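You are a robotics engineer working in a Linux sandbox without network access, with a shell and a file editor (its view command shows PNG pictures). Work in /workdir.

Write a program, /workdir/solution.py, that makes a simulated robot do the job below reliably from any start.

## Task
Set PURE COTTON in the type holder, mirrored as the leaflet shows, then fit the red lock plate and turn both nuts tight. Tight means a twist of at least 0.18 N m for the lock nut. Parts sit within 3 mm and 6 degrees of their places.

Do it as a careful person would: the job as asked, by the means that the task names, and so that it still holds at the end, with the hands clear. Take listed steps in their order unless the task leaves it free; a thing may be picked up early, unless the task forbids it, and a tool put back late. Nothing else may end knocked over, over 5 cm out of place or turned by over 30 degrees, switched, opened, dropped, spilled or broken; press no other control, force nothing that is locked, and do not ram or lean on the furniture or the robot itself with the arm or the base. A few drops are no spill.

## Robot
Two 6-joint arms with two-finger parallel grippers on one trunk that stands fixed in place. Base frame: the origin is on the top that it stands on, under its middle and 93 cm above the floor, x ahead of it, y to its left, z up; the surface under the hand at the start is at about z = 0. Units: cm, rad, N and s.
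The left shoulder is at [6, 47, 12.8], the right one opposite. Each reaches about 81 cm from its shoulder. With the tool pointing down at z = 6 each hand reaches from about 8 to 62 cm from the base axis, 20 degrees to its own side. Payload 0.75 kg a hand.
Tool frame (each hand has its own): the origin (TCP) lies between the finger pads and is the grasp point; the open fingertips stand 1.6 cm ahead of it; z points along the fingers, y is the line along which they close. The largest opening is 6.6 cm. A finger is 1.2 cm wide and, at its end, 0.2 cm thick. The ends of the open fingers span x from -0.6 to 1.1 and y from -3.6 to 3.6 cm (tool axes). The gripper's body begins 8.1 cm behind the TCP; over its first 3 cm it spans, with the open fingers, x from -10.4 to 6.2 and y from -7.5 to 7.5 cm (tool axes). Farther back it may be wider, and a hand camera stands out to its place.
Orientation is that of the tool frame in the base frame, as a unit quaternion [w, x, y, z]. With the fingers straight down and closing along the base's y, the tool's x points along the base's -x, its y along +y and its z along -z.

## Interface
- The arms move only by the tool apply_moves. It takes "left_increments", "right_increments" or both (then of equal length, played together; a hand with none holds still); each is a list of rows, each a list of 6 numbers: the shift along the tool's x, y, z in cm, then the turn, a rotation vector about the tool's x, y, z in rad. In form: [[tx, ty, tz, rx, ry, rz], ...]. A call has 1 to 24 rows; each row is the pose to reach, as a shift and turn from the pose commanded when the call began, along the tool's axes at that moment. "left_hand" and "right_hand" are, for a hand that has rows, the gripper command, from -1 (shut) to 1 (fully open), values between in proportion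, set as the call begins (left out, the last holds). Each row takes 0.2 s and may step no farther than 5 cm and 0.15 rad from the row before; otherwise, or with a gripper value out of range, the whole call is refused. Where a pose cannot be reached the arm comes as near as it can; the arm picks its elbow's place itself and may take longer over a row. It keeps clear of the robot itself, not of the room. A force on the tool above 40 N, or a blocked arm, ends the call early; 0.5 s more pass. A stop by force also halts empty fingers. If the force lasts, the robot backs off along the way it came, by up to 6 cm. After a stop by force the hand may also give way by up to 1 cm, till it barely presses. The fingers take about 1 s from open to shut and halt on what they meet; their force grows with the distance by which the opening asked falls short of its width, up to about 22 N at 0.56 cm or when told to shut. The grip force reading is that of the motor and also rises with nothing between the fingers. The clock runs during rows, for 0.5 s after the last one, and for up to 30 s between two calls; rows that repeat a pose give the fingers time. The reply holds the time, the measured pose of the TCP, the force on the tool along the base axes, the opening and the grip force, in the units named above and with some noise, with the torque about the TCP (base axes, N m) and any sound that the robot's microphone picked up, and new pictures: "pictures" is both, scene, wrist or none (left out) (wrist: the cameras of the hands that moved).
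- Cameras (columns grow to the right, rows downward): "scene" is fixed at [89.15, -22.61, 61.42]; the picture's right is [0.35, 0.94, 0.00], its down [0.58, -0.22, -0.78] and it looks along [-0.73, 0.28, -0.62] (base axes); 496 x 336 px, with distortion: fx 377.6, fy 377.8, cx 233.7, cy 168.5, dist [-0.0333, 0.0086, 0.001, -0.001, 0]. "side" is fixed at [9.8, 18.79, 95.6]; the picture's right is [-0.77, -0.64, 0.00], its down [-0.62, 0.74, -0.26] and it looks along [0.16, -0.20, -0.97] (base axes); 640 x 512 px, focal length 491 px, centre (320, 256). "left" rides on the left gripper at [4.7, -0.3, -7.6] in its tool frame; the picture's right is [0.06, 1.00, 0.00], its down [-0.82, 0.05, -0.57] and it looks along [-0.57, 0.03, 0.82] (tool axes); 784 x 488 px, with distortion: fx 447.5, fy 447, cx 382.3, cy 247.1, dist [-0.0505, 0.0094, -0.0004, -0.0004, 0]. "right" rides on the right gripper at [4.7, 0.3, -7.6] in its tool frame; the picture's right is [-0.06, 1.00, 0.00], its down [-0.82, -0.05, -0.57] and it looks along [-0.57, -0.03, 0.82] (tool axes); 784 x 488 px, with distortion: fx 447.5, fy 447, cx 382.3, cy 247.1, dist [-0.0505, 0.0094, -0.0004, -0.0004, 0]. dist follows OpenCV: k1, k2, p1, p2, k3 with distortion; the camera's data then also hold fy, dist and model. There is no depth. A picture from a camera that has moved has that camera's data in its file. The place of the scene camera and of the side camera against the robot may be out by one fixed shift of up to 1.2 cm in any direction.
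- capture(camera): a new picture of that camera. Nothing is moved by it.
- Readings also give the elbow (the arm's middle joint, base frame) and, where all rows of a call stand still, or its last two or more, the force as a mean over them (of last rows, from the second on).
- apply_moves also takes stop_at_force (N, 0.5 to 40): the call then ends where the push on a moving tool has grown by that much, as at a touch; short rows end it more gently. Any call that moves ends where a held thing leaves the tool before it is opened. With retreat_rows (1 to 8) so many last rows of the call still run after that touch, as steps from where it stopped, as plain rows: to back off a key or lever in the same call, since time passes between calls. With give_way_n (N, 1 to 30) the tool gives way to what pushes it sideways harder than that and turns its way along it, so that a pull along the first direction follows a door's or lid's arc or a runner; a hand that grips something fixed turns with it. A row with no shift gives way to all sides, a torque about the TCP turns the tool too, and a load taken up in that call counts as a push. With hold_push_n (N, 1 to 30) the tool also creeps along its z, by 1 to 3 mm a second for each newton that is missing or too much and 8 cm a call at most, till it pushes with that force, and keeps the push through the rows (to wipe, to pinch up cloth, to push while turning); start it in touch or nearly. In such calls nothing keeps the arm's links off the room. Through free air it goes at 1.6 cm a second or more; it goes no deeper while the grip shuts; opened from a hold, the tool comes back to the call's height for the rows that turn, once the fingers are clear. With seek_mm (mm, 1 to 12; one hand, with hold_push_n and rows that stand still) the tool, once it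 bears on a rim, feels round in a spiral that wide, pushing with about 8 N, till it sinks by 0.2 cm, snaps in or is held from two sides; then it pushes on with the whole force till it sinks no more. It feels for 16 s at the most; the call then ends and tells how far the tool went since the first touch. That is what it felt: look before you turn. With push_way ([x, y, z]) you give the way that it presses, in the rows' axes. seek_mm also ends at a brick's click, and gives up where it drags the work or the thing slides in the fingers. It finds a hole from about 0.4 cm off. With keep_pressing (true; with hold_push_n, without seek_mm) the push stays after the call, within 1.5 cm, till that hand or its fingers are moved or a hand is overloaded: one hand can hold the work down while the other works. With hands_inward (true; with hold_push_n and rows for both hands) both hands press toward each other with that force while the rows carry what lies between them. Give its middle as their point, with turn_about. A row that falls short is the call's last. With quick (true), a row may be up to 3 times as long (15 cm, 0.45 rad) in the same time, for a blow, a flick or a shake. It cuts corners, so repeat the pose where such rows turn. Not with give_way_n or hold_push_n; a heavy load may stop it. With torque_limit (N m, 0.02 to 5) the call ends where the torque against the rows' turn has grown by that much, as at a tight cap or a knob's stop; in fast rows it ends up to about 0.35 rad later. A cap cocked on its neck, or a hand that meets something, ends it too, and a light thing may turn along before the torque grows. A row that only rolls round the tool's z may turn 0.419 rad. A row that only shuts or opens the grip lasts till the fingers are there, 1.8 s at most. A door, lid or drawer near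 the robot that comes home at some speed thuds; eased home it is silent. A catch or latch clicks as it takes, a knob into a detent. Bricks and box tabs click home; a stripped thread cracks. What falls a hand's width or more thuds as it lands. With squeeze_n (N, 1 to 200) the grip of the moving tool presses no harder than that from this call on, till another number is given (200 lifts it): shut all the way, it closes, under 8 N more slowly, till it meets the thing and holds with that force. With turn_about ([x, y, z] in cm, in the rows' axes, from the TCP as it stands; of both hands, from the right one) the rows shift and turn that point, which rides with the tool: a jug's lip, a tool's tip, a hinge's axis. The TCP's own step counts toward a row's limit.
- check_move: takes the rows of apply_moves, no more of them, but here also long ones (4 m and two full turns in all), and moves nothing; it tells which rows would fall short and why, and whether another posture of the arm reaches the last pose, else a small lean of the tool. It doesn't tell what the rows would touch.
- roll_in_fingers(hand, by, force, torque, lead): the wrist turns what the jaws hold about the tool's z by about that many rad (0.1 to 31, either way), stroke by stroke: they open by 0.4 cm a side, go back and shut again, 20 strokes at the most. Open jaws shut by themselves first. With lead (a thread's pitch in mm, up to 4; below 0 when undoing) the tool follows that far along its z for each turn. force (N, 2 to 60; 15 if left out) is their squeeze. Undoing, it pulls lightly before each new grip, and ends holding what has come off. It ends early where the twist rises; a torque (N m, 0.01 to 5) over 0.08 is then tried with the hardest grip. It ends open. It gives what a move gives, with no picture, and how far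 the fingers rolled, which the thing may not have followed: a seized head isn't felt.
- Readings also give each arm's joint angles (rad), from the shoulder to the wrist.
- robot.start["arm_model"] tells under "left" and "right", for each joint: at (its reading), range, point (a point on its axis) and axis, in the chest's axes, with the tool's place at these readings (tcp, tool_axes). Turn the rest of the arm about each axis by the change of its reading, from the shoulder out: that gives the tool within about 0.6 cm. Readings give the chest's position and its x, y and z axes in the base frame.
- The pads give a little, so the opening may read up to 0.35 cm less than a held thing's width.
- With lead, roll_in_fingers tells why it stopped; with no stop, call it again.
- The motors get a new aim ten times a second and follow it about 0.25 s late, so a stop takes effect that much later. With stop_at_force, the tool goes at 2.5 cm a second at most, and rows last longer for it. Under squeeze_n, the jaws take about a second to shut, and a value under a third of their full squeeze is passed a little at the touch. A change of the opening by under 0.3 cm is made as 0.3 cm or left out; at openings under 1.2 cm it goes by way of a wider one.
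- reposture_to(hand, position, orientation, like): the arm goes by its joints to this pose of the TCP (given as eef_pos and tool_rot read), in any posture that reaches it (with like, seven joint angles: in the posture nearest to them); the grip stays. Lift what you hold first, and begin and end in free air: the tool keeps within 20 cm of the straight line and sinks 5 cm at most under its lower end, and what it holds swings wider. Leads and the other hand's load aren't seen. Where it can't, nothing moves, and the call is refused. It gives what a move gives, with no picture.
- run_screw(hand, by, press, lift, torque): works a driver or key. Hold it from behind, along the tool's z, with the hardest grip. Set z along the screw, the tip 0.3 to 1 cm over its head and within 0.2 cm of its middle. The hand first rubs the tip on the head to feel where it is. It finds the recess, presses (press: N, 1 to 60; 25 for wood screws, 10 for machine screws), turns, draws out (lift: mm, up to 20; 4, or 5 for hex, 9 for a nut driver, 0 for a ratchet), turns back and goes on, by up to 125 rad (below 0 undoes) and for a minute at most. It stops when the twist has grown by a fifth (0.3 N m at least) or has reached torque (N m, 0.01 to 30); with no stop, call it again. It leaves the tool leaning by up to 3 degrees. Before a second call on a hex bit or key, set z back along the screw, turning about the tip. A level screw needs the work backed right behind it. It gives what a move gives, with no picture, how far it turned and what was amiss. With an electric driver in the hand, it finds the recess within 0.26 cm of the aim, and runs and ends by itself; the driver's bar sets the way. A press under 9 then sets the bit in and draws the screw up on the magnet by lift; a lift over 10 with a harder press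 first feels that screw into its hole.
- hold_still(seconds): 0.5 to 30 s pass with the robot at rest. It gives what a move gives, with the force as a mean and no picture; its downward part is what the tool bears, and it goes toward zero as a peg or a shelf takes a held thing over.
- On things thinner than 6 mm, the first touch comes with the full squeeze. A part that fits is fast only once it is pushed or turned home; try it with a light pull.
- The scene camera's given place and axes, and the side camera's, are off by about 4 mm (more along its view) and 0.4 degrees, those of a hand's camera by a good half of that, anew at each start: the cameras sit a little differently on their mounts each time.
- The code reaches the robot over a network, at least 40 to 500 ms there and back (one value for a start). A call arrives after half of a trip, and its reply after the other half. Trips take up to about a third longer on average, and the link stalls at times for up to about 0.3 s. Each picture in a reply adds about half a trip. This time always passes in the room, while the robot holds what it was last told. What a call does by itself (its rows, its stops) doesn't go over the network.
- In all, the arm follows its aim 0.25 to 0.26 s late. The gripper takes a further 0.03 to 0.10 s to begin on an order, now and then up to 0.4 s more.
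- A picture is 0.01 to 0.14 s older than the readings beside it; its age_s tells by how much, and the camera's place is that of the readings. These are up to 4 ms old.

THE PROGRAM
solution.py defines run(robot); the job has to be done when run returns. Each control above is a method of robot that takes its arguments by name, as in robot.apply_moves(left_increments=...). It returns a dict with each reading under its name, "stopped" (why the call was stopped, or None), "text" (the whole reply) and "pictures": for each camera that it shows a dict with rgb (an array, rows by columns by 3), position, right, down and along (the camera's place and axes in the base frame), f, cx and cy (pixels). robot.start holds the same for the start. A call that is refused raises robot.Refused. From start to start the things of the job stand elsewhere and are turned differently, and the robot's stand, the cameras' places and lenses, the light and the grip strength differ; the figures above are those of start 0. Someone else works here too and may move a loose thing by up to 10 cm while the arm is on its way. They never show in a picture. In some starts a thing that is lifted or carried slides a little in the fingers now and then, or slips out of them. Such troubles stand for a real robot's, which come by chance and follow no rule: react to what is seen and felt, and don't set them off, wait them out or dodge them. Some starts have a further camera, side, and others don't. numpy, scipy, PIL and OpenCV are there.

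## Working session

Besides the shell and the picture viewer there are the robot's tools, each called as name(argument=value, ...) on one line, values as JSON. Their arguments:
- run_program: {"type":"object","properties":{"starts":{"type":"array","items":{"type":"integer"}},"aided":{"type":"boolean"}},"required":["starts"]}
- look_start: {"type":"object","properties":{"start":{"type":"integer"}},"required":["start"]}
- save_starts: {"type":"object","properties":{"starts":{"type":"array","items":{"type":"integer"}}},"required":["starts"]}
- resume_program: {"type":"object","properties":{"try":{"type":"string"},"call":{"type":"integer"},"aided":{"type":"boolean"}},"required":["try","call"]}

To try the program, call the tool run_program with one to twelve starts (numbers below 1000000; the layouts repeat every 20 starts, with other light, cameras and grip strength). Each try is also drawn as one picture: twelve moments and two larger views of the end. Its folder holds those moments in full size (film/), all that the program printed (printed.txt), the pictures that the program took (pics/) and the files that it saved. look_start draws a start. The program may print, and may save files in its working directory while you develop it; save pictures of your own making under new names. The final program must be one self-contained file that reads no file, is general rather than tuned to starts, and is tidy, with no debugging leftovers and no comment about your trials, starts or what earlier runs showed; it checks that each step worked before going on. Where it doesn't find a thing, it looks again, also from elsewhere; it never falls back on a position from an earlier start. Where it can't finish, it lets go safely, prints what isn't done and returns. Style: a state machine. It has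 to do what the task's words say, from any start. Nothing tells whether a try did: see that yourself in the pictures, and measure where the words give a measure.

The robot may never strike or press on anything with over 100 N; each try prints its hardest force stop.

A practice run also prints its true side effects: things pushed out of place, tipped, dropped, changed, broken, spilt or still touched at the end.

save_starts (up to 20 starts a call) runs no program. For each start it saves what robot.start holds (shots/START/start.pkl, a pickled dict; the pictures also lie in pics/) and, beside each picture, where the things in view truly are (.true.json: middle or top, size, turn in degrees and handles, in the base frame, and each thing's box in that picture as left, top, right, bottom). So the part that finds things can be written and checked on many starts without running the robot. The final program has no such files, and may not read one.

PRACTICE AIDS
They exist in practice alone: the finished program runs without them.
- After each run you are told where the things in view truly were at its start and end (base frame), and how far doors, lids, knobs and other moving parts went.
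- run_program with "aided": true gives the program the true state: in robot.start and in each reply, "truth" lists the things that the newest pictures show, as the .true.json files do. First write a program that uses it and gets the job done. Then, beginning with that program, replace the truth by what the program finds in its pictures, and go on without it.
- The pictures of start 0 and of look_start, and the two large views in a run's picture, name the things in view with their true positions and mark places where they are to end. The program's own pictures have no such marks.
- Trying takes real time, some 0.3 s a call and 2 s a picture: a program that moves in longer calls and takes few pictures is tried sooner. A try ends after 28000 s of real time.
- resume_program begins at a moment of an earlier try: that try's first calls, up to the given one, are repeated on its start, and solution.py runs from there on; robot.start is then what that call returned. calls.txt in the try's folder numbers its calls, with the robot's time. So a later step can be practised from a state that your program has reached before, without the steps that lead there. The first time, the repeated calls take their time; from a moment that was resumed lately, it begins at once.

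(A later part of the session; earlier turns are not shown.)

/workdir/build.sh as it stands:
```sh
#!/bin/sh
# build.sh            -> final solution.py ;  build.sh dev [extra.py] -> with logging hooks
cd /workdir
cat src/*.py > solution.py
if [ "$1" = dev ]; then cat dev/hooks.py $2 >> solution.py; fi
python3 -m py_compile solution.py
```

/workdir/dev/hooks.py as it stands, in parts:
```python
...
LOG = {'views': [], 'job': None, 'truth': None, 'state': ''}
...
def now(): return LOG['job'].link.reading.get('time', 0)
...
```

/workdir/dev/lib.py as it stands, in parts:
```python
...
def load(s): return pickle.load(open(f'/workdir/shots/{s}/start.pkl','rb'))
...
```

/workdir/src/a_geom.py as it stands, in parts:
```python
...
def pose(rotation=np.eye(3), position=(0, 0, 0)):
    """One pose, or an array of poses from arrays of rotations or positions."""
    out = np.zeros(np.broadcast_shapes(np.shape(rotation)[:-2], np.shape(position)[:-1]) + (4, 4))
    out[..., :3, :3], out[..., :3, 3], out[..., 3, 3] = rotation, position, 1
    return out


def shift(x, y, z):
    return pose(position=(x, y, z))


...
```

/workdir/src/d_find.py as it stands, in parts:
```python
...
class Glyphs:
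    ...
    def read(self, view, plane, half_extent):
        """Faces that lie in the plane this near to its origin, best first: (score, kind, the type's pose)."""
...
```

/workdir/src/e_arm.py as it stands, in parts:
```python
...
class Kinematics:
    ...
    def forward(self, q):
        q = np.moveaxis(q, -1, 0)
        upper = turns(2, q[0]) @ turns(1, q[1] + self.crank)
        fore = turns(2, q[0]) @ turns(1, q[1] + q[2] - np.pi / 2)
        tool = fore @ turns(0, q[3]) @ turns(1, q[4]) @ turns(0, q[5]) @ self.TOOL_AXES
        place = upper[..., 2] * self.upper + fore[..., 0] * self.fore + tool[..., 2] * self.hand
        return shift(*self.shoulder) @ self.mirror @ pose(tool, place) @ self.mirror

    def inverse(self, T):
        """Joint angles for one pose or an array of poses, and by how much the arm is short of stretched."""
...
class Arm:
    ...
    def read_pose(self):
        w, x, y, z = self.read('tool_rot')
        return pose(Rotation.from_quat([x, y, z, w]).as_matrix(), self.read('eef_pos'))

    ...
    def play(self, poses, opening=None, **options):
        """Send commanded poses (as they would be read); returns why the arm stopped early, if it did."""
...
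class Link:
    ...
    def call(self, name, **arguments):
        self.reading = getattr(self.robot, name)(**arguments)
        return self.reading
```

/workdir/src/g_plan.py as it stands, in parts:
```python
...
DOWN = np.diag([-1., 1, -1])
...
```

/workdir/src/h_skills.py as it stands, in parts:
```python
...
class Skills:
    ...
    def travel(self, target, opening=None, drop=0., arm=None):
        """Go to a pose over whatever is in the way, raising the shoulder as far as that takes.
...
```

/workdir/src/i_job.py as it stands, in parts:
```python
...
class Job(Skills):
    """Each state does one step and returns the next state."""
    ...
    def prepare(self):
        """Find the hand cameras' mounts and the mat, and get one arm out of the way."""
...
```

```bash
cd /workdir && grep "roll 5.2\|roll 0.41\|^[a-z]" runs/016_start10/printed.txt | sed -n '/reach_nut/,$p' | grep -v "^tighten_nut\|^run_nut" | sed 's/stopped in row/S/; s/(right hand).*measured one//' | cut -c1-110 | awk '{printf "%s | ", $0; if (NR%2==0) print ""}' | tr -s ' '; sed -n 1,60p runs/016_start10/printed.txt | grep holder; grep -A12 "^pick t=169\|^pick t=196" runs/016_start10/printed.txt | cut -c1-150
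```

```text
reach_nut t=802 cpu=44 right | roll 5.20 -> None q5 2.60 twist 0.01 gap 2.37 z 4.89 t=829 | 
 roll 5.20 -> S 15 q5 1.11 twist -0.02 gap 2.37 z 4.81 t=848 | roll 0.41 -> None q5 1.13 twist 0.13 gap 2.31 z 4.82 t=858 | 
 roll 0.41 -> None q5 1.27 twist 0.07 gap 2.39 z 5.00 t=868 | roll 0.41 -> None q5 1.42 twist 0.08 gap 2.33 z 5.00 t=875 | 
 roll 0.41 -> None q5 1.12 twist 0.03 gap 2.37 z 4.83 t=885 | roll 0.41 -> None q5 1.27 twist 0.06 gap 2.35 z 4.82 t=892 | 
 roll 0.41 -> None q5 1.42 twist 0.02 gap 2.35 z 4.82 t=898 | roll 0.41 -> None q5 1.43 twist 0.04 gap 2.33 z 5.01 t=909 | 
 roll 5.20 -> S 16 q5 1.22 twist -0.03 gap 2.35 z 4.82 t=926 | roll 0.41 -> None q5 1.24 twist -0.01 gap 2.37 z 4.82 t=936 | 
 roll 5.20 -> S 19 q5 2.19 twist -0.07 gap 2.33 z 4.86 t=955 | roll 0.41 -> None q5 2.12 twist 0.11 gap 2.35 z 5.09 t=965 | 
 roll 0.41 -> None q5 2.26 twist 0.08 gap 2.37 z 4.88 t=974 | roll 0.41 -> None q5 2.42 twist 0.09 gap 2.33 z 5.05 t=984 | 
 roll 0.41 -> None q5 2.11 twist 0.07 gap 2.37 z 4.96 t=995 | roll 0.41 -> None q5 2.26 twist 0.08 gap 2.35 z 4.94 t=1002 | 
 roll 0.41 -> None q5 2.43 twist 0.08 gap 2.35 z 4.96 t=1012 | roll 0.41 -> None q5 2.11 twist 0.08 gap 2.39 z 4.94 t=1021 | 
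 roll 5.20 -> S 14 q5 0.56 twist -0.02 gap 2.39 z 4.86 t=1037 | recover t=1050 cpu=56 right | 
check_holder t=1056 cpu=56 right | reach_nut t=1071 cpu=59 right | 
 roll 5.20 -> S 4 q5 -1.91 twist -0.04 gap 2.33 z 4.82 t=1091 | roll 0.41 -> None q5 -1.90 twist 0.11 gap 2.35 z 4.84 t=1100 | 
 roll 0.41 -> None q5 -1.75 twist 0.07 gap 2.35 z 4.85 t=1106 | roll 0.41 -> None q5 -1.60 twist 0.08 gap 2.37 z 4.84 t=1113 | 
 roll 0.41 -> None q5 -1.90 twist 0.20 gap 2.33 z 4.84 t=1121 | roll 0.41 -> None q5 -1.75 twist 0.07 gap 2.37 z 4.82 t=1128 | 
 roll 0.41 -> None q5 -1.60 twist 0.11 gap 2.35 z 4.85 t=1136 | roll 0.41 -> None q5 -1.59 twist 0.02 gap 2.39 z 4.86 t=1142 | 
 roll 5.20 -> S 3 q5 -2.43 twist 0.02 gap 2.39 z 4.82 t=1153 | roll 0.41 -> None q5 -2.19 twist 0.09 gap 2.37 z 4.83 t=1160 | 
 roll 5.20 -> None q5 2.60 twist 0.10 gap 2.39 z 4.81 t=1172 | roll 5.20 -> S 3 q5 -2.51 twist -0.08 gap 2.33 z 4.82 t=1185 | 
 roll 0.41 -> None q5 -2.20 twist 0.26 gap 2.33 z 5.09 t=1194 | roll 0.41 -> None q5 -2.03 twist 0.26 gap 2.33 z 4.80 t=1204 | 
approach t=1207 cpu=66 right | approach t=1210 cpu=66 right | 
approach t=1213 cpu=67 right | pick t=1220 cpu=67 right | 
set_part t=1236 cpu=67 right | release t=1252 cpu=69 right | 
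reach_nut t=1262 cpu=70 right | roll 5.20 -> None q5 2.60 twist 0.08 gap 2.33 z 5.21 t=1288 | 
 roll 5.20 -> S 4 q5 -1.92 twist -0.11 gap 2.33 z 4.86 t=1301 | roll 0.41 -> None q5 -1.91 twist 0.16 gap 2.37 z 4.89 t=1310 | 
 roll 0.41 -> None q5 -1.75 twist 0.10 gap 2.33 z 4.89 t=1318 | roll 0.41 -> None q5 -1.61 twist 0.11 gap 2.37 z 4.89 t=1325 | 
 roll 0.41 -> None q5 -1.91 twist 0.09 gap 2.33 z 4.87 t=1333 | roll 0.41 -> None q5 -1.76 twist 0.01 gap 2.35 z 4.88 t=1340 | 
 roll 0.41 -> None q5 -1.61 twist 0.06 gap 2.35 z 4.89 t=1347 | roll 0.41 -> None q5 -1.60 twist 0.10 gap 2.37 z 4.88 t=1354 | 
 roll 5.20 -> S 7 q5 -1.20 twist -0.03 gap 2.33 z 4.90 t=1366 | recover t=1374 cpu=77 right | 
check_holder t=1379 cpu=77 right | reach_nut t=1385 cpu=79 right | 
 roll 5.20 -> None q5 2.60 twist 0.05 gap 2.39 z 5.00 t=1402 | roll 5.20 -> S 3 q5 -2.29 twist -0.02 gap 2.35 z 4.84 t=1416 | 
 roll 0.41 -> None q5 -2.19 twist 0.06 gap 2.35 z 4.89 t=1422 | roll 5.20 -> None q5 2.60 twist 0.01 gap 2.37 z 4.86 t=1437 | 
 roll 5.20 -> S 6 q5 -1.27 twist -0.01 gap 2.39 z 4.88 t=1452 | recover t=1464 cpu=83 right | 
reach_nut t=1468 cpu=83 right | roll 5.20 -> S 3 q5 -2.01 twist -0.07 gap 2.33 z 4.86 t=1480 | 
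 roll 0.41 -> None q5 -2.00 twist 0.06 gap 2.39 z 4.88 t=1489 | roll 5.20 -> S 6 q5 -1.63 twist -0.00 gap 2.39 z 4.88 t=1498 | 
recover t=1510 cpu=86 right | reach_nut t=1515 cpu=86 right | 
 roll 5.20 -> S 3 q5 -2.09 twist -0.04 gap 2.33 z 4.84 t=1529 | roll 0.41 -> None q5 -2.08 twist -0.01 gap 2.37 z 4.88 t=1538 | 
 roll 5.20 -> S 5 q5 -1.61 twist -0.02 gap 2.39 z 4.86 t=1549 | roll 0.41 -> None q5 -1.60 twist 0.05 gap 2.39 z 4.89 t=1558 | 
 roll 5.20 -> S 8 q5 -1.06 twist -0.04 gap 2.33 z 4.90 t=1568 | recover t=1575 cpu=90 right | 
reach_nut t=1580 cpu=90 right | reach_nut: the holder is not where it was | 
recover t=1583 cpu=91 right | find_holder t=1586 cpu=91 right | 
reach_nut t=1591 cpu=93 right | roll 5.20 -> S 4 q5 -2.01 twist -0.05 gap 2.33 z 4.81 t=1606 | 
 roll 0.41 -> None q5 -2.00 twist 0.12 gap 2.37 z 4.83 t=1615 | roll 0.41 -> None q5 -1.84 twist 0.10 gap 2.35 z 4.81 t=1625 | 
 roll 0.41 -> None q5 -1.70 twist 0.08 gap 2.39 z 4.81 t=1635 | roll 0.41 -> None q5 -1.99 twist 0.13 gap 2.33 z 4.81 t=1646 | 
 roll 0.41 -> None q5 -1.84 twist 0.07 gap 2.39 z 5.02 t=1656 | roll 0.41 -> None q5 -1.69 twist 0.13 gap 2.33 z 4.81 t=1666 | 
 roll 0.41 -> None q5 -1.68 twist 0.12 gap 2.37 z 4.84 t=1673 | roll 0.41 -> None q5 -1.52 twist 0.04 gap 2.33 z 4.84 t=1682 | 
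 roll 0.41 -> None q5 -1.38 twist 0.11 gap 2.39 z 4.84 t=1689 | roll 0.41 -> None q5 -1.68 twist 0.09 gap 2.33 z 4.80 t=1698 | 
 roll 0.41 -> None q5 -1.52 twist 0.08 gap 2.39 z 4.82 t=1707 | roll 0.41 -> None q5 -1.38 twist 0.06 gap 2.33 z 4.93 t=1717 | 
 roll 0.41 -> None q5 -1.36 twist 0.04 gap 2.37 z 4.84 t=1727 | roll 5.20 -> S 3 q5 -2.25 twist -0.05 gap 2.33 z 4.83 t=1738 | 
 roll 0.41 -> None q5 -2.19 twist 0.13 gap 2.37 z 4.84 t=1747 | roll 0.41 -> None q5 -2.04 twist 0.06 gap 2.33 z 4.83 t=1755 | 
 roll 0.41 -> None q5 -1.89 twist 0.12 gap 2.39 z 4.83 t=1762 | roll 0.41 -> None q5 -2.19 twist 0.16 gap 2.35 z 4.83 t=1769 | 
 roll 0.41 -> None q5 -2.04 twist 0.36 gap 2.37 z 4.83 t=1776 | roll 0.41 -> None q5 -1.89 twist 0.22 gap 2.33 z 4.81 t=1782 | 
check_holder t=1786 cpu=106 right | finish t=1791 cpu=108 right | 
find_holder t=3 cpu=1 right
      holder 0.55 off [-0.23  0.21 -1.01 -1.64  1.09  1.27] at [30.27 -6.22] 88.3 true [29.0, -4.4] -90.0
      holder 0.92 off [ 0.31 -0.2  -0.9   2.21 -5.11  0.91] at [30.28 -6.3 ] -92.2 true [29.0, -4.4] -90.0
      holder 0.88 off [0.04 0.11 0.08 1.63 0.2  0.13] at [29.11 -3.18] -92.5 true [29.0, -4.4] -90.0
      holder 0.79 off [ 0.11  0.1  -0.02  0.5  -0.01 -0.1 ] at [28.71 -3.38] -89.8 true [29.0, -4.4] -90.0
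      holder 0.81 off [ 0.04  0.13 -0.02  0.13 -0.02 -0.27] at [28.76 -3.36] -88.9 true [29.0, -4.4] -90.0
      holder 0.85 off [-0.05 -0.01  0.13  0.27  0.52 -0.19] at [28.66 -3.28] -88.4 true [29.0, -4.4] -90.0
      holder 0.88 off [-0.13 -0.05  0.1  -0.42  0.18  0.21] at [28.65 -3.23] -88.8 true [29.0, -4.4] -90.0
      holder 0.90 off [ 1.08  0.3  -0.2   0.09 -0.71 -1.18] at [29.   -4.46] -89.9 true [29.0, -4.4] -90.0
      holder 0.80 off [ 0.13 -0.35 -0.04 -0.72  0.33 -0.5 ] at [28.82 -3.8 ] -89.9 true [29.0, -4.4] -90.0
      holder 0.79 off [ 0.07 -0.1   0.03 -0.23  0.42 -0.07] at [29.26 -3.84] -89.8 true [29.0, -4.4] -90.0
      holder 0.81 off [-0.01  0.34  0.16  0.67  0.44  0.2 ] at [29.73 -3.79] -89.5 true [29.0, -4.4] -90.0
      holder 0.77 off [ 0.03  0.15 -0.04  0.26 -0.   -0.09] at [29.52 -3.88] -89.6 true [29.0, -4.4] -90.0
pick t=169 cpu=9 right
         nudge miss [ 0.08 -0.06 -0.38] rot [ 0.06 -0.2   0.11] lag [-0.01  0.13  0.12] F [-5.57  5.73  3.9 ] gap 4.2 t=171
         nudge miss [ 0.04 -0.01  0.29] rot [ 0.28 -0.08  0.16] lag [0.03 0.12 0.42] F [ 1.2  -0.71  3.3 ] gap 4.2 t=172
         nudge miss [-0.03 -0.08 -0.04] rot [-0.22 -0.01  0.08] lag [0.   0.04 0.38] F [ 3.28 -4.51  1.9 ] gap 4.2 t=173
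         nudge miss [-0.24  0.15  0.31] rot [-0.06  0.16 -0.06] lag [-0.24  0.19  0.67] F [-3.59  3.02  4.8 ] gap 4.2 t=175
         nudge miss [ 0.12 -0.2  -0.83] rot [-0.39 -0.18  0.  ] lag [-0.11 -0.02 -0.15] F [-7.76  8.14  2.2 ] gap 4.2 t=176
         nudge miss [ 0.12 -0.18 -0.84] rot [-0.39 -0.18  0.  ] lag [ 0.01 -0.21 -0.16] F [ 7.17 -6.73 -0.2 ] gap 4.2 t=177
pick: the type was not gripped
recover t=177 cpu=9 right
inspect t=182 cpu=9 right
   ?type@[20.68  4.49  2.2 ]y0t0
   look #31 right t=190
   look #32 right t=193
--
pick t=196 cpu=11 right
         nudge miss [-0.12  0.02  1.49] rot [ 0.63  1.68 -0.61] lag [-0.02  0.03  0.05] F [24.06 -9.71 -2.5 ] gap 3.3 t=198
         nudge miss [-0.05  0.24  0.29] rot [-0.1   0.18  0.01] lag [-0.08  0.26  0.33] F [10.08 -4.05  1.  ] gap 3.3 t=200
         nudge miss [ 0.01  0.02 -0.04] rot [-0.09  0.05 -0.06] lag [-0.07  0.27  0.29] F [-5.79  2.83  3.9 ] gap 3.3 t=201
         nudge miss [ 0.12 -0.02 -0.66] rot [-0.34 -0.82 -0.11] lag [ 0.06  0.25 -0.37] F [-20.07   7.49   5.9 ] gap 3.28 t=203
pick: the type was not gripped
recover t=203 cpu=11 right
inspect t=208 cpu=11 right
   ?type@[19.58  3.86  1.91]y22t0
   look #34 right t=210
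   look #35 right t=214
      outlines type miss 0.061 size [2.04 1.77 2.07] type@[19.9   3.94  2.38]y111t94 whole [24, 24]
      outlines lock nut miss 0.113 size [2.5 2.5 1.3] lock nut@[20.58  3.85  3.48]y19t164 whole [24, 24]
```

View /workdir/runs/016_start10/film.png

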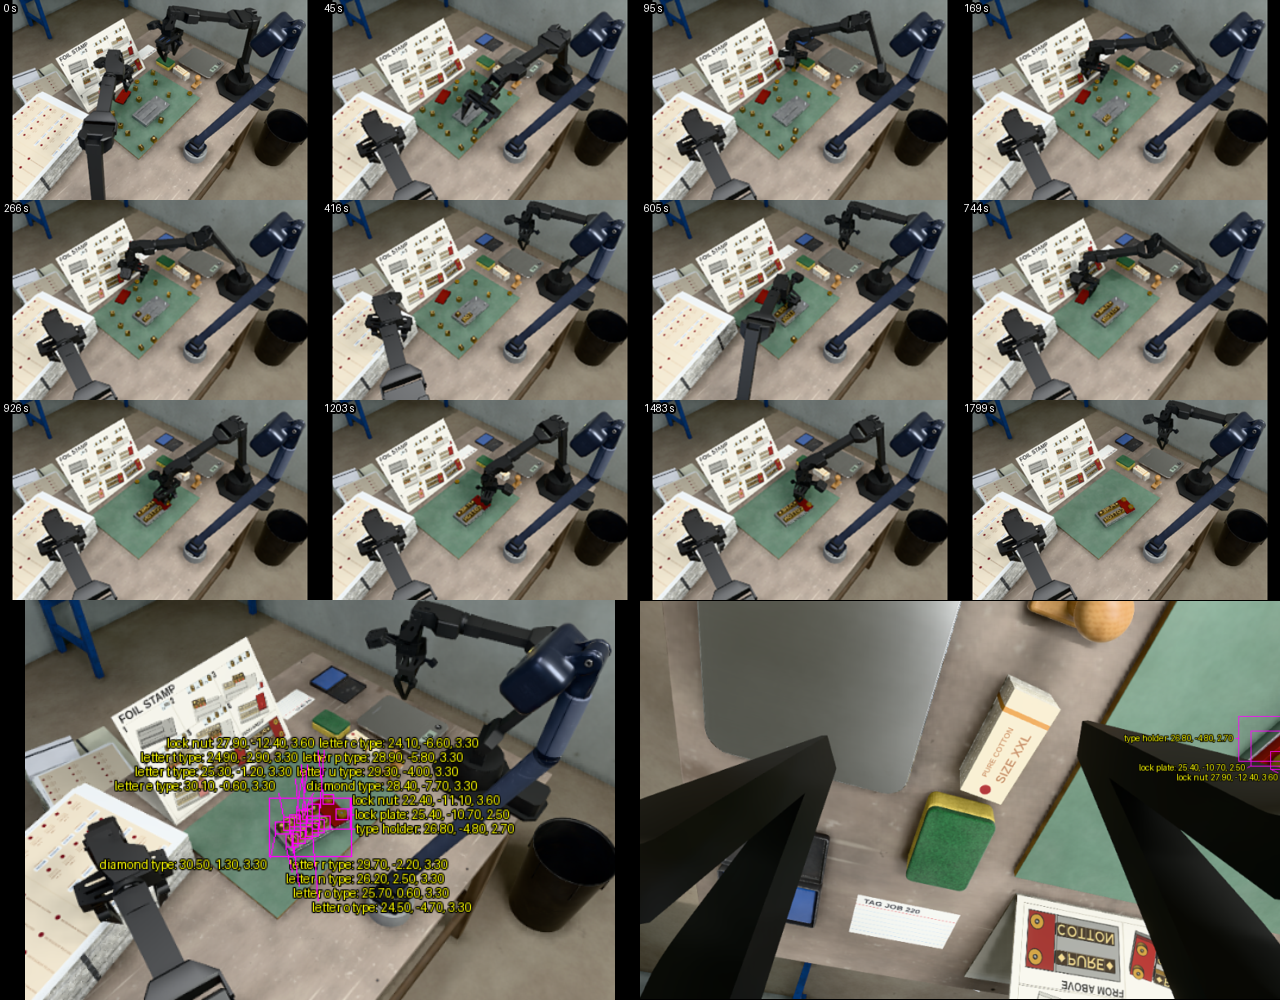

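```bash
cd /workdir && cat > dev/t34.py <<'EOF'
from exp import *
import matplotlib; 
EOF
python3 -c "import matplotlib" 2>&1; cat > dev/t34.py <<'EOF'
from exp import *
M=pickle.load(open('/workdir/runs/016_start10/moves.pkl','rb'))
np.set_printoptions(precision=1,suppress=True,linewidth=220,formatter={'float':lambda x:'%6.1f'%x})
prev={}
for m in M:
    p=prev.get(m['side']); prev[m['side']]=m
    if p is None or not (float(sys.argv[1])<=m['t']<=float(sys.argv[2])): continue
    print(m['side'][0],m['state'][:8].ljust(8),'%6.1f'%m['t'],'n%2d'%len(m['rows']),'dcmd',(m['cmd']-p['cmd'])*1000,'dq',(m['q']-p['q'])*1000,'e',(m['q']-m['cmd'])*1000)
EOF
cd dev; python3 t34.py 160 250
```

```text
Traceback (most recent call last):
  File "<string>", line 1, in <module>
    import matplotlib
ModuleNotFoundError: No module named 'matplotlib'
l release   161.0 n 3 dcmd [   0.0    0.0    0.0    0.0    0.0    0.0] dq [   0.5    0.1  -11.6    3.6   10.2    0.3] e [  -0.4   18.3    5.4   -2.4    3.4    2.9]
l approach  165.3 n15 dcmd [-830.6 -920.8  694.0  -89.5  372.9  416.8] dq [-842.6 -943.9  696.2  -73.3  360.5  396.7] e [ -12.3   -4.9    7.6   13.8   -9.0  -17.2]
r approach  169.1 n15 dcmd [ 492.0 1204.1 -1142.8    0.9  -59.3 2033.8] dq [ 488.7 1200.6 -1163.7   -2.4  -34.4 2043.8] e [  -2.7    4.2  -24.6    4.0   16.2    0.7]
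r pick      171.2 n 4 dcmd [  -0.1   -2.8   88.4   -7.1  -88.8  -43.2] dq [   0.6   -5.5  106.0  -10.1 -101.8  -44.3] e [  -2.0    1.5   -7.0    1.1    3.2   -0.4]
r pick      172.3 n 2 dcmd [  -0.8    5.5    0.7    3.3   -8.0    0.6] dq [   0.4   -0.5    2.0   -1.2   -5.8   -0.2] e [  -0.7   -4.5   -5.7   -3.4    5.4   -1.2]
r pick      173.4 n 2 dcmd [  -1.3    6.1   -1.3    4.5   -2.2    0.8] dq [  -0.8    7.0   -1.6    7.1    0.0   -0.5] e [  -0.2   -3.7   -6.0   -0.9    7.6   -2.5]
r pick      175.1 n 5 dcmd [  -0.6   17.8   37.1   -2.6  -57.7    1.3] dq [  -0.2   25.3   12.6    0.2  -41.9    2.2] e [   0.2    3.9  -30.4    1.9   23.4   -1.5]
r pick      176.2 n 2 dcmd [  -0.4   -7.7   24.7   -2.9  -16.0   -0.8] dq [  -0.5   -3.9   45.8   -0.3  -33.7   -1.5] e [   0.1    7.7   -9.4    4.5    5.6   -2.2]
r pick      177.4 n 2 dcmd [   0.1    4.1   -7.7   -2.9   -3.4    2.7] dq [  -0.0    0.7   -1.0    0.0    0.3   -0.0] e [   0.0    4.3   -2.7    7.4    9.3   -4.9]
r recover   178.7 n 3 dcmd [   0.0    0.0    0.0    0.0    0.0    0.0] dq [  -0.1    0.9   -2.0    0.1    1.2    2.5] e [  -0.1    5.2   -4.8    7.5   10.6   -2.4]
r recover   180.2 n 3 dcmd [   0.0    0.0    0.0    0.0    0.0    0.0] dq [   0.1   -0.8    0.4    0.4   -1.5    0.1] e [  -0.0    4.4   -4.4    7.8    9.0   -2.3]
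r recover   182.1 n 5 dcmd [  -0.0  -38.5  -81.8    1.9  119.8  -11.7] dq [   0.2   -8.0  -70.8   -2.4  108.2   -9.3] e [   0.2   35.0    6.6    3.6   -2.5    0.1]
r inspect   189.5 n29 dcmd [ 361.7 -104.0  151.5  217.1  -51.1 -3437.9] dq [ 361.8 -103.6  131.8  206.2  -42.4 -3434.9] e [   0.4   35.4  -13.0   -7.2    6.2    3.2]
r inspect   193.2 n13 dcmd [ 147.1  236.9 -472.9 -212.1  249.3 -1387.6] dq [ 146.4  197.9 -455.4 -214.5  244.2 -1389.7] e [  -0.3   -3.5    4.5   -9.6    1.1    1.1]
r approach  196.5 n 8 dcmd [ -32.0  -65.7  178.9  131.6    1.5  627.6] dq [ -28.7  -29.7  164.3  131.7    8.2  626.1] e [   3.0   32.5  -10.1   -9.5    7.7   -0.4]
r pick      198.3 n 3 dcmd [ -49.1  117.7 -163.2  138.1  136.7   -3.1] dq [ -49.6   82.9 -151.9  139.4  126.5   -0.1] e [   2.6   -2.3    1.2   -8.2   -2.4    2.5]
r pick      200.1 n 5 dcmd [   3.7   29.0   20.6   -3.2  -15.9  -11.8] dq [  -0.7   34.5    0.5   -0.7   -2.9  -12.9] e [  -1.8    3.2  -19.0   -5.6   10.6    1.4]
r pick      201.2 n 2 dcmd [   4.4   -5.2   19.6   -2.3  -12.8    1.3] dq [   3.3   -6.2   23.1   -0.7  -15.5    0.5] e [  -2.9    2.3  -15.4   -4.0    7.9    0.6]
r pick      202.9 n 5 dcmd [  10.3  -17.6   98.1   -2.7  -80.0  -12.0] dq [   9.6   -4.5   97.6   -2.0  -77.6   -9.7] e [  -3.6   15.4  -15.9   -3.3   10.2    3.0]
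r recover   204.2 n 3 dcmd [   0.0    0.0    0.0    0.0    0.0    0.0] dq [   0.0    0.0    0.0    0.0    0.0    0.0] e [  -3.6   15.4  -15.9   -3.3   10.2    3.0]
r recover   205.8 n 3 dcmd [   0.0    0.0    0.0    0.0    0.0    0.0] dq [   0.4   -4.7    7.8   -6.5   -4.2   -2.2] e [  -3.2   10.7   -8.2   -9.7    6.0    0.8]
r recover   207.6 n 5 dcmd [   0.0  -25.5 -101.9    4.3  125.5   22.3] dq [   3.8    1.4  -96.8    2.6  122.3   21.1] e [   0.5   37.6   -3.0  -11.4    2.9   -0.4]
r inspect   210.1 n 8 dcmd [ -70.2 -308.4  497.9  -52.2 -444.7  768.9] dq [ -66.8 -315.1  494.2  -45.6 -443.7  766.9] e [   3.9   30.9   -6.7   -4.8    3.8   -2.4]
r inspect   213.9 n13 dcmd [ 148.5  213.2 -423.9 -213.6  226.0 -1377.7] dq [ 144.7  169.1 -391.6 -217.4  208.1 -1368.8] e [   0.1  -13.2   25.6   -8.6  -14.1    6.5]
r approach  217.4 n 9 dcmd [ -48.0   -7.2   58.1  133.8   61.3  630.7] dq [ -42.5    3.8   39.6  129.6   69.5  628.1] e [   5.7   -2.2    7.1  -12.8   -5.8    3.9]
r pick      219.4 n 4 dcmd [   1.2   -3.9   79.6   13.3  -75.0   -0.3] dq [  -1.4   -1.8   70.1   13.0  -68.1   -4.1] e [   3.1   -0.2   -2.4  -13.1    1.1    0.1]
r pick      220.8 n 3 dcmd [   4.3   -0.7   30.0    0.6  -28.9    3.0] dq [   1.7   -1.2   29.1   -0.5  -30.7    2.4] e [   0.5   -0.6   -3.3  -14.2   -0.7   -0.6]
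r pick      221.9 n 2 dcmd [   2.6    0.4    0.9    1.1    1.8    1.0] dq [   3.0    0.1    2.9    1.2   -0.4    0.8] e [   0.8   -1.0   -1.4  -14.1   -2.8   -0.7]
r pick      223.6 n 5 dcmd [   4.8    7.0   55.7    1.1  -62.2   -4.4] dq [   6.0    0.5   52.2    3.7  -58.3    3.1] e [   2.0   -7.5   -5.0  -11.5    1.1    6.7]
r pick      224.7 n 2 dcmd [  -1.2    6.5    3.5   -2.7   -3.9   -6.6] dq [  -0.3    9.1    0.4    1.3    0.6   -7.0] e [   2.9   -4.9   -8.1   -7.6    5.6    6.3]
r pick      226.4 n 4 dcmd [   0.0    0.0    0.0    0.0    0.0    0.0] dq [  -0.3   -0.7    4.7    0.1   -4.0    1.5] e [   2.7   -5.6   -3.4   -7.4    1.5    7.8]
r pick      228.1 n 5 dcmd [  -0.2  -33.2  -98.9   -0.1  131.9    7.3] dq [   0.4    4.2  -80.4    0.6  123.9    0.3] e [   3.3   31.8   15.1   -6.8   -6.5    0.8]
r set_part  232.7 n19 dcmd [-190.0 -105.5  161.3  -60.5 -326.7 1737.3] dq [-189.0 -142.6  138.3  -58.5 -312.6 1741.4] e [   4.2   -5.4   -7.9   -4.8    7.6    4.9]
r set_part  235.2 n 6 dcmd [   7.2   56.0  -17.2  -25.7    1.0   15.7] dq [   0.6   53.0    2.1  -18.7   -7.1    0.9] e [  -2.4   -8.3   11.3    2.2   -0.6   -9.8]
r set_part  236.3 n 2 dcmd [   6.5    5.7   -9.9   -7.0   -3.7   14.8] dq [   7.3    9.0   -9.7  -11.9    0.6   19.9] e [  -1.6   -5.0   11.5   -2.7    3.7   -4.6]
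r set_part  237.9 n 2 dcmd [  -1.2   20.0  -36.6    2.7   31.9   -2.2] dq [   0.5   17.1  -34.7    2.8   25.2    0.6] e [   0.1   -7.9   13.4   -2.6   -3.1   -1.9]
r set_part  239.1 n 2 dcmd [  -1.7    2.7   -1.4   -0.1    6.5   -2.8] dq [  -0.3    9.6  -15.3   -1.7   19.0   -0.4] e [   1.5   -1.0   -0.5   -4.2    9.5    0.5]
r set_part  240.2 n 2 dcmd [  -1.4   -6.9   13.9    1.7  -12.6   -2.5] dq [  -0.2   -3.0   14.5    3.7  -19.1   -0.4] e [   2.7    2.9    0.0   -2.1    3.0    2.6]
r set_part  241.4 n 2 dcmd [  -1.2   -2.0    3.7   -2.2    0.4   -1.8] dq [  -1.4    1.3   -1.7   -1.2    2.9   -1.2] e [   2.4    6.1   -5.3   -1.2    5.4    3.1]
r set_part  242.7 n 3 dcmd [   0.2    0.6   16.1   -0.6  -17.0   -2.0] dq [  -1.0   -1.8   21.1    0.5  -23.8   -0.3] e [   1.2    3.8   -0.3   -0.1   -1.3    4.7]
r set_part  243.8 n 2 dcmd [   6.0   25.0  -41.3   -1.8   20.2    4.1] dq [   4.6   16.5  -29.9   -6.4   19.8   -0.2] e [  -0.2   -4.6   11.1   -4.8   -1.7    0.4]
r set_part  244.9 n 2 dcmd [   1.4    8.5  -11.7    4.6    0.5    4.3] dq [   1.8    8.6  -16.1    7.8    4.9   -0.1] e [   0.2   -4.5    6.6   -1.7    2.8   -4.1]
r set_part  246.1 n 2 dcmd [  -0.4   -0.2    4.6   -3.1   -4.5    4.4] dq [  -0.0   -0.3    1.2   -4.8   -7.7    6.8] e [   0.5   -4.6    3.3   -3.4   -0.4   -1.7]
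r set_part  247.2 n 2 dcmd [  -0.4    2.1    8.1    1.8   -3.5   -2.8] dq [   0.3    0.9   -0.0    0.7    1.1    0.2] e [   1.3   -5.9   -4.9   -4.5    4.1    1.3]
r set_part  248.3 n 2 dcmd [  -0.7    1.4    8.0    1.2   -4.5   -3.0] dq [  -0.5   -1.1   15.2    0.6  -12.2   -0.1] e [   1.5   -8.3    2.3   -5.1   -3.6    4.2]
```

```bash
cd /workdir && cat > dev/x1.py <<'EOF'
def run(robot):
    LOG['cpu'] = 0; LOG['job'] = j = Job(robot); j.prepare(); a = j.arm
    np.set_printoptions(formatter={'float': lambda x: '%6.1f' % x})
    j.travel(pose(DOWN, (32, -8, 12)), drop=2)
    def show(tag):
        q = a.kinematics.inverse(a.read_pose())[0]
        print(tag.ljust(10), '%6.1f' % now(), 'cmd', (a.joints - q0) * 1000, 'q', (q - q0) * 1000, 'e', (q - a.joints) * 1000, 'lag mm', (a.read_pose() - a.command)[:3, 3] * 10, 'F', np.array(a.read('contact_force')))
    q0 = a.joints; show('start')
    def step(dq, rows=1): a.play([a.kinematics.forward(a.joints + np.array(dq) / 1000)] * rows)
    for i in range(4): step(np.zeros(6)); show('still')
    for i in range(3): j.link.call('hold_still', seconds=1); show('hold')
    for k, size in ((2, 8), (1, 8), (4, 8), (0, 5)):
        for sign in (1, -1, -1, 1):
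            for i in range(6): step(np.eye(6)[k] * sign * size); show(f'j{k} {sign}')
        for i in range(3): step(np.zeros(6)); show('still')
    for sign in (-1, 1, -1):
        for i in range(10): a.play([shift(0, 0, 0.3 * sign) @ a.command]); show(f'z {sign}')
EOF
./build.sh dev dev/x1.py
```

```text
(no output)
```

run_program(starts=[10], aided=true)

```text
start 10: the program ran to its end; ended at 144 s after 147 calls; force stops 0; side effects: none; picture: runs/017_start10/film.png
truly, at the start (base frame, cm): type holder middle [29.0, -4.4, 2.7], turned -90.0 degrees; diamond type middle [17.1, 7.4, 2.3], turned -93.0 degrees; letter e type middle [28.8, -17.6, 2.3], turned 25.0 degrees; letter r type middle [41.5, 9.6, 2.3], turned 143.0 degrees; letter u type middle [39.5, -19.7, 2.3], turned -151.0 degrees; letter p type middle [28.1, 12.8, 2.3], turned -45.0 degrees; diamond type middle [21.5, -2.8, 2.3], turned -68.0 degrees; letter n type middle [45.5, -24.5, 2.3], turned 121.0 degrees; letter o type middle [46.8, 11.2, 2.3], turned -179.0 degrees; letter t type middle [44.6, -9.6, 2.3], turned 114.0 degrees; letter t type middle [18.5, 14.2, 2.3], turned -102.0 degrees; letter o type middle [38.1, -5.4, 2.3], turned 2.0 degrees; letter c type middle [33.5, 12.0, 2.3], turned 122.0 degrees; lock plate middle [45.7, -1.8, 1.6], turned 18.0 degrees; lock nut middle [21.5, -25.7, 1.8], turned 33.0 degrees; lock nut middle [47.5, -13.9, 1.8], turned -153.0 degrees
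truly, at the end (base frame, cm): type holder middle [29.0, -4.4, 2.7], turned -90.0 degrees; diamond type middle [17.1, 7.4, 2.3], turned -93.0 degrees; letter e type middle [28.8, -17.6, 2.3], turned 25.0 degrees; letter r type middle [41.5, 9.6, 2.3], turned 143.0 degrees; letter u type middle [39.5, -19.7, 2.3], turned -151.0 degrees; letter p type middle [28.1, 12.8, 2.3], turned -45.0 degrees; diamond type middle [21.5, -2.8, 2.3], turned -68.0 degrees; letter n type middle [45.5, -24.5, 2.3], turned 121.0 degrees; letter o type middle [46.8, 11.2, 2.3], turned -179.0 degrees; letter t type middle [44.6, -9.6, 2.3], turned 114.0 degrees; letter t type middle [18.5, 14.2, 2.3], turned -102.0 degrees; letter o type middle [38.1, -5.4, 2.3], turned 2.0 degrees; letter c type middle [33.5, 12.0, 2.3], turned 122.0 degrees; lock plate middle [45.7, -1.8, 1.6], turned 18.0 degrees; lock nut middle [21.5, -25.7, 1.8], turned 33.0 degrees; lock nut middle [47.5, -13.9, 1.8], turned -153.0 degrees
9   -0.0] q [   2.9    9.8   27.1   -2.2  -19.2    3.4] e [   2.9    7.6   20.4   -2.2  -10.2    3.4] lag mm [  -2.7   -2.4   -9.5] F [  -2.8   -5.7   -5.8]
z 1         134.4 cmd [   0.0    0.0    0.0    0.0   -0.0    0.0] q [   3.0   11.2   19.2   -2.8   -8.1    3.6] e [   3.0   11.2   19.2   -2.8   -8.1    3.6] lag mm [  -2.7   -2.5  -10.8] F [  -1.7   -3.9   -5.9]
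z -1        135.3 cmd [   0.0    2.2    6.8    0.0   -8.9   -0.0] q [   2.6    8.9   20.0   -2.2  -11.1    3.1] e [   2.6    6.7   13.2   -2.2   -2.2    3.1] lag mm [  -2.4   -2.2   -7.0] F [   4.4    6.6   -0.9]
z -1        136.2 cmd [   0.0    4.4   13.4    0.0  -17.8   -0.0] q [   1.9    8.6   21.4   -1.1  -21.1    2.1] e [   1.9    4.2    8.0   -1.1   -3.3    2.1] lag mm [  -1.4   -0.9   -4.3] F [   6.8   10.2    3.4]
z -1        137.2 cmd [   0.0    6.7   19.9    0.0  -26.7   -0.0] q [   2.7    7.4   28.5   -1.7  -29.8    3.1] e [   2.7    0.6    8.6   -1.7   -3.1    3.1] lag mm [  -1.7   -0.9   -2.8] F [   6.4    9.2    3.3]
z -1        138.1 cmd [   0.0    9.2   26.3    0.0  -35.5   -0.0] q [   3.0    8.4   32.7   -2.3  -37.7    3.6] e [   3.0   -0.7    6.3   -2.3   -2.3    3.6] lag mm [  -1.5   -0.5   -1.5] F [   5.4    8.3    3.8]
z -1        139.1 cmd [   0.0   11.7   32.6    0.0  -44.2   -0.0] q [   2.5    8.2   39.8   -2.9  -47.5    3.2] e [   2.5   -3.4    7.3   -2.9   -3.3    3.2] lag mm [  -1.2   -0.7   -0.5] F [   4.9    8.0    2.9]
z -1        140.0 cmd [   0.0   14.2   38.7    0.0  -53.0   -0.0] q [   2.6    7.5   46.8   -1.7  -55.4    3.0] e [   2.6   -6.7    8.1   -1.7   -2.4    3.0] lag mm [  -1.6   -0.8    0.8] F [   4.0    7.4    3.4]
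z -1        140.9 cmd [   0.0   16.9   44.8    0.0  -61.7   -0.0] q [   2.7    7.0   49.1   -2.9  -62.7    3.5] e [   2.7  -10.0    4.3   -2.9   -1.0    3.5] lag mm [  -1.0   -0.2    3.4] F [   2.7    4.1    3.5]
z -1        141.8 cmd [   0.0   19.7   50.7    0.0  -70.3   -0.0] q [   2.1    9.3   48.7   -1.7  -66.4    2.5] e [   2.1  -10.3   -2.0   -1.7    4.0    2.5] lag mm [  -0.5    0.4    5.4] F [   3.2    3.9    4.8]
z -1        142.8 cmd [   0.0   22.5   56.5    0.0  -79.0   -0.0] q [   2.4    8.1   54.9   -1.2  -75.8    2.7] e [   2.4  -14.4   -1.6   -1.2    3.2    2.7] lag mm [  -0.6    0.7    7.2] F [   1.4    1.9    3.8]
z -1        143.7 cmd [   0.0   25.4   62.1    0.0  -87.6   -0.0] q [   2.4    9.8   63.2   -2.3  -84.1    3.0] e [   2.4  -15.6    1.0   -2.3    3.5    3.0] lag mm [  -0.8    0.0    7.0] F [   1.7    3.5    5.2]
```

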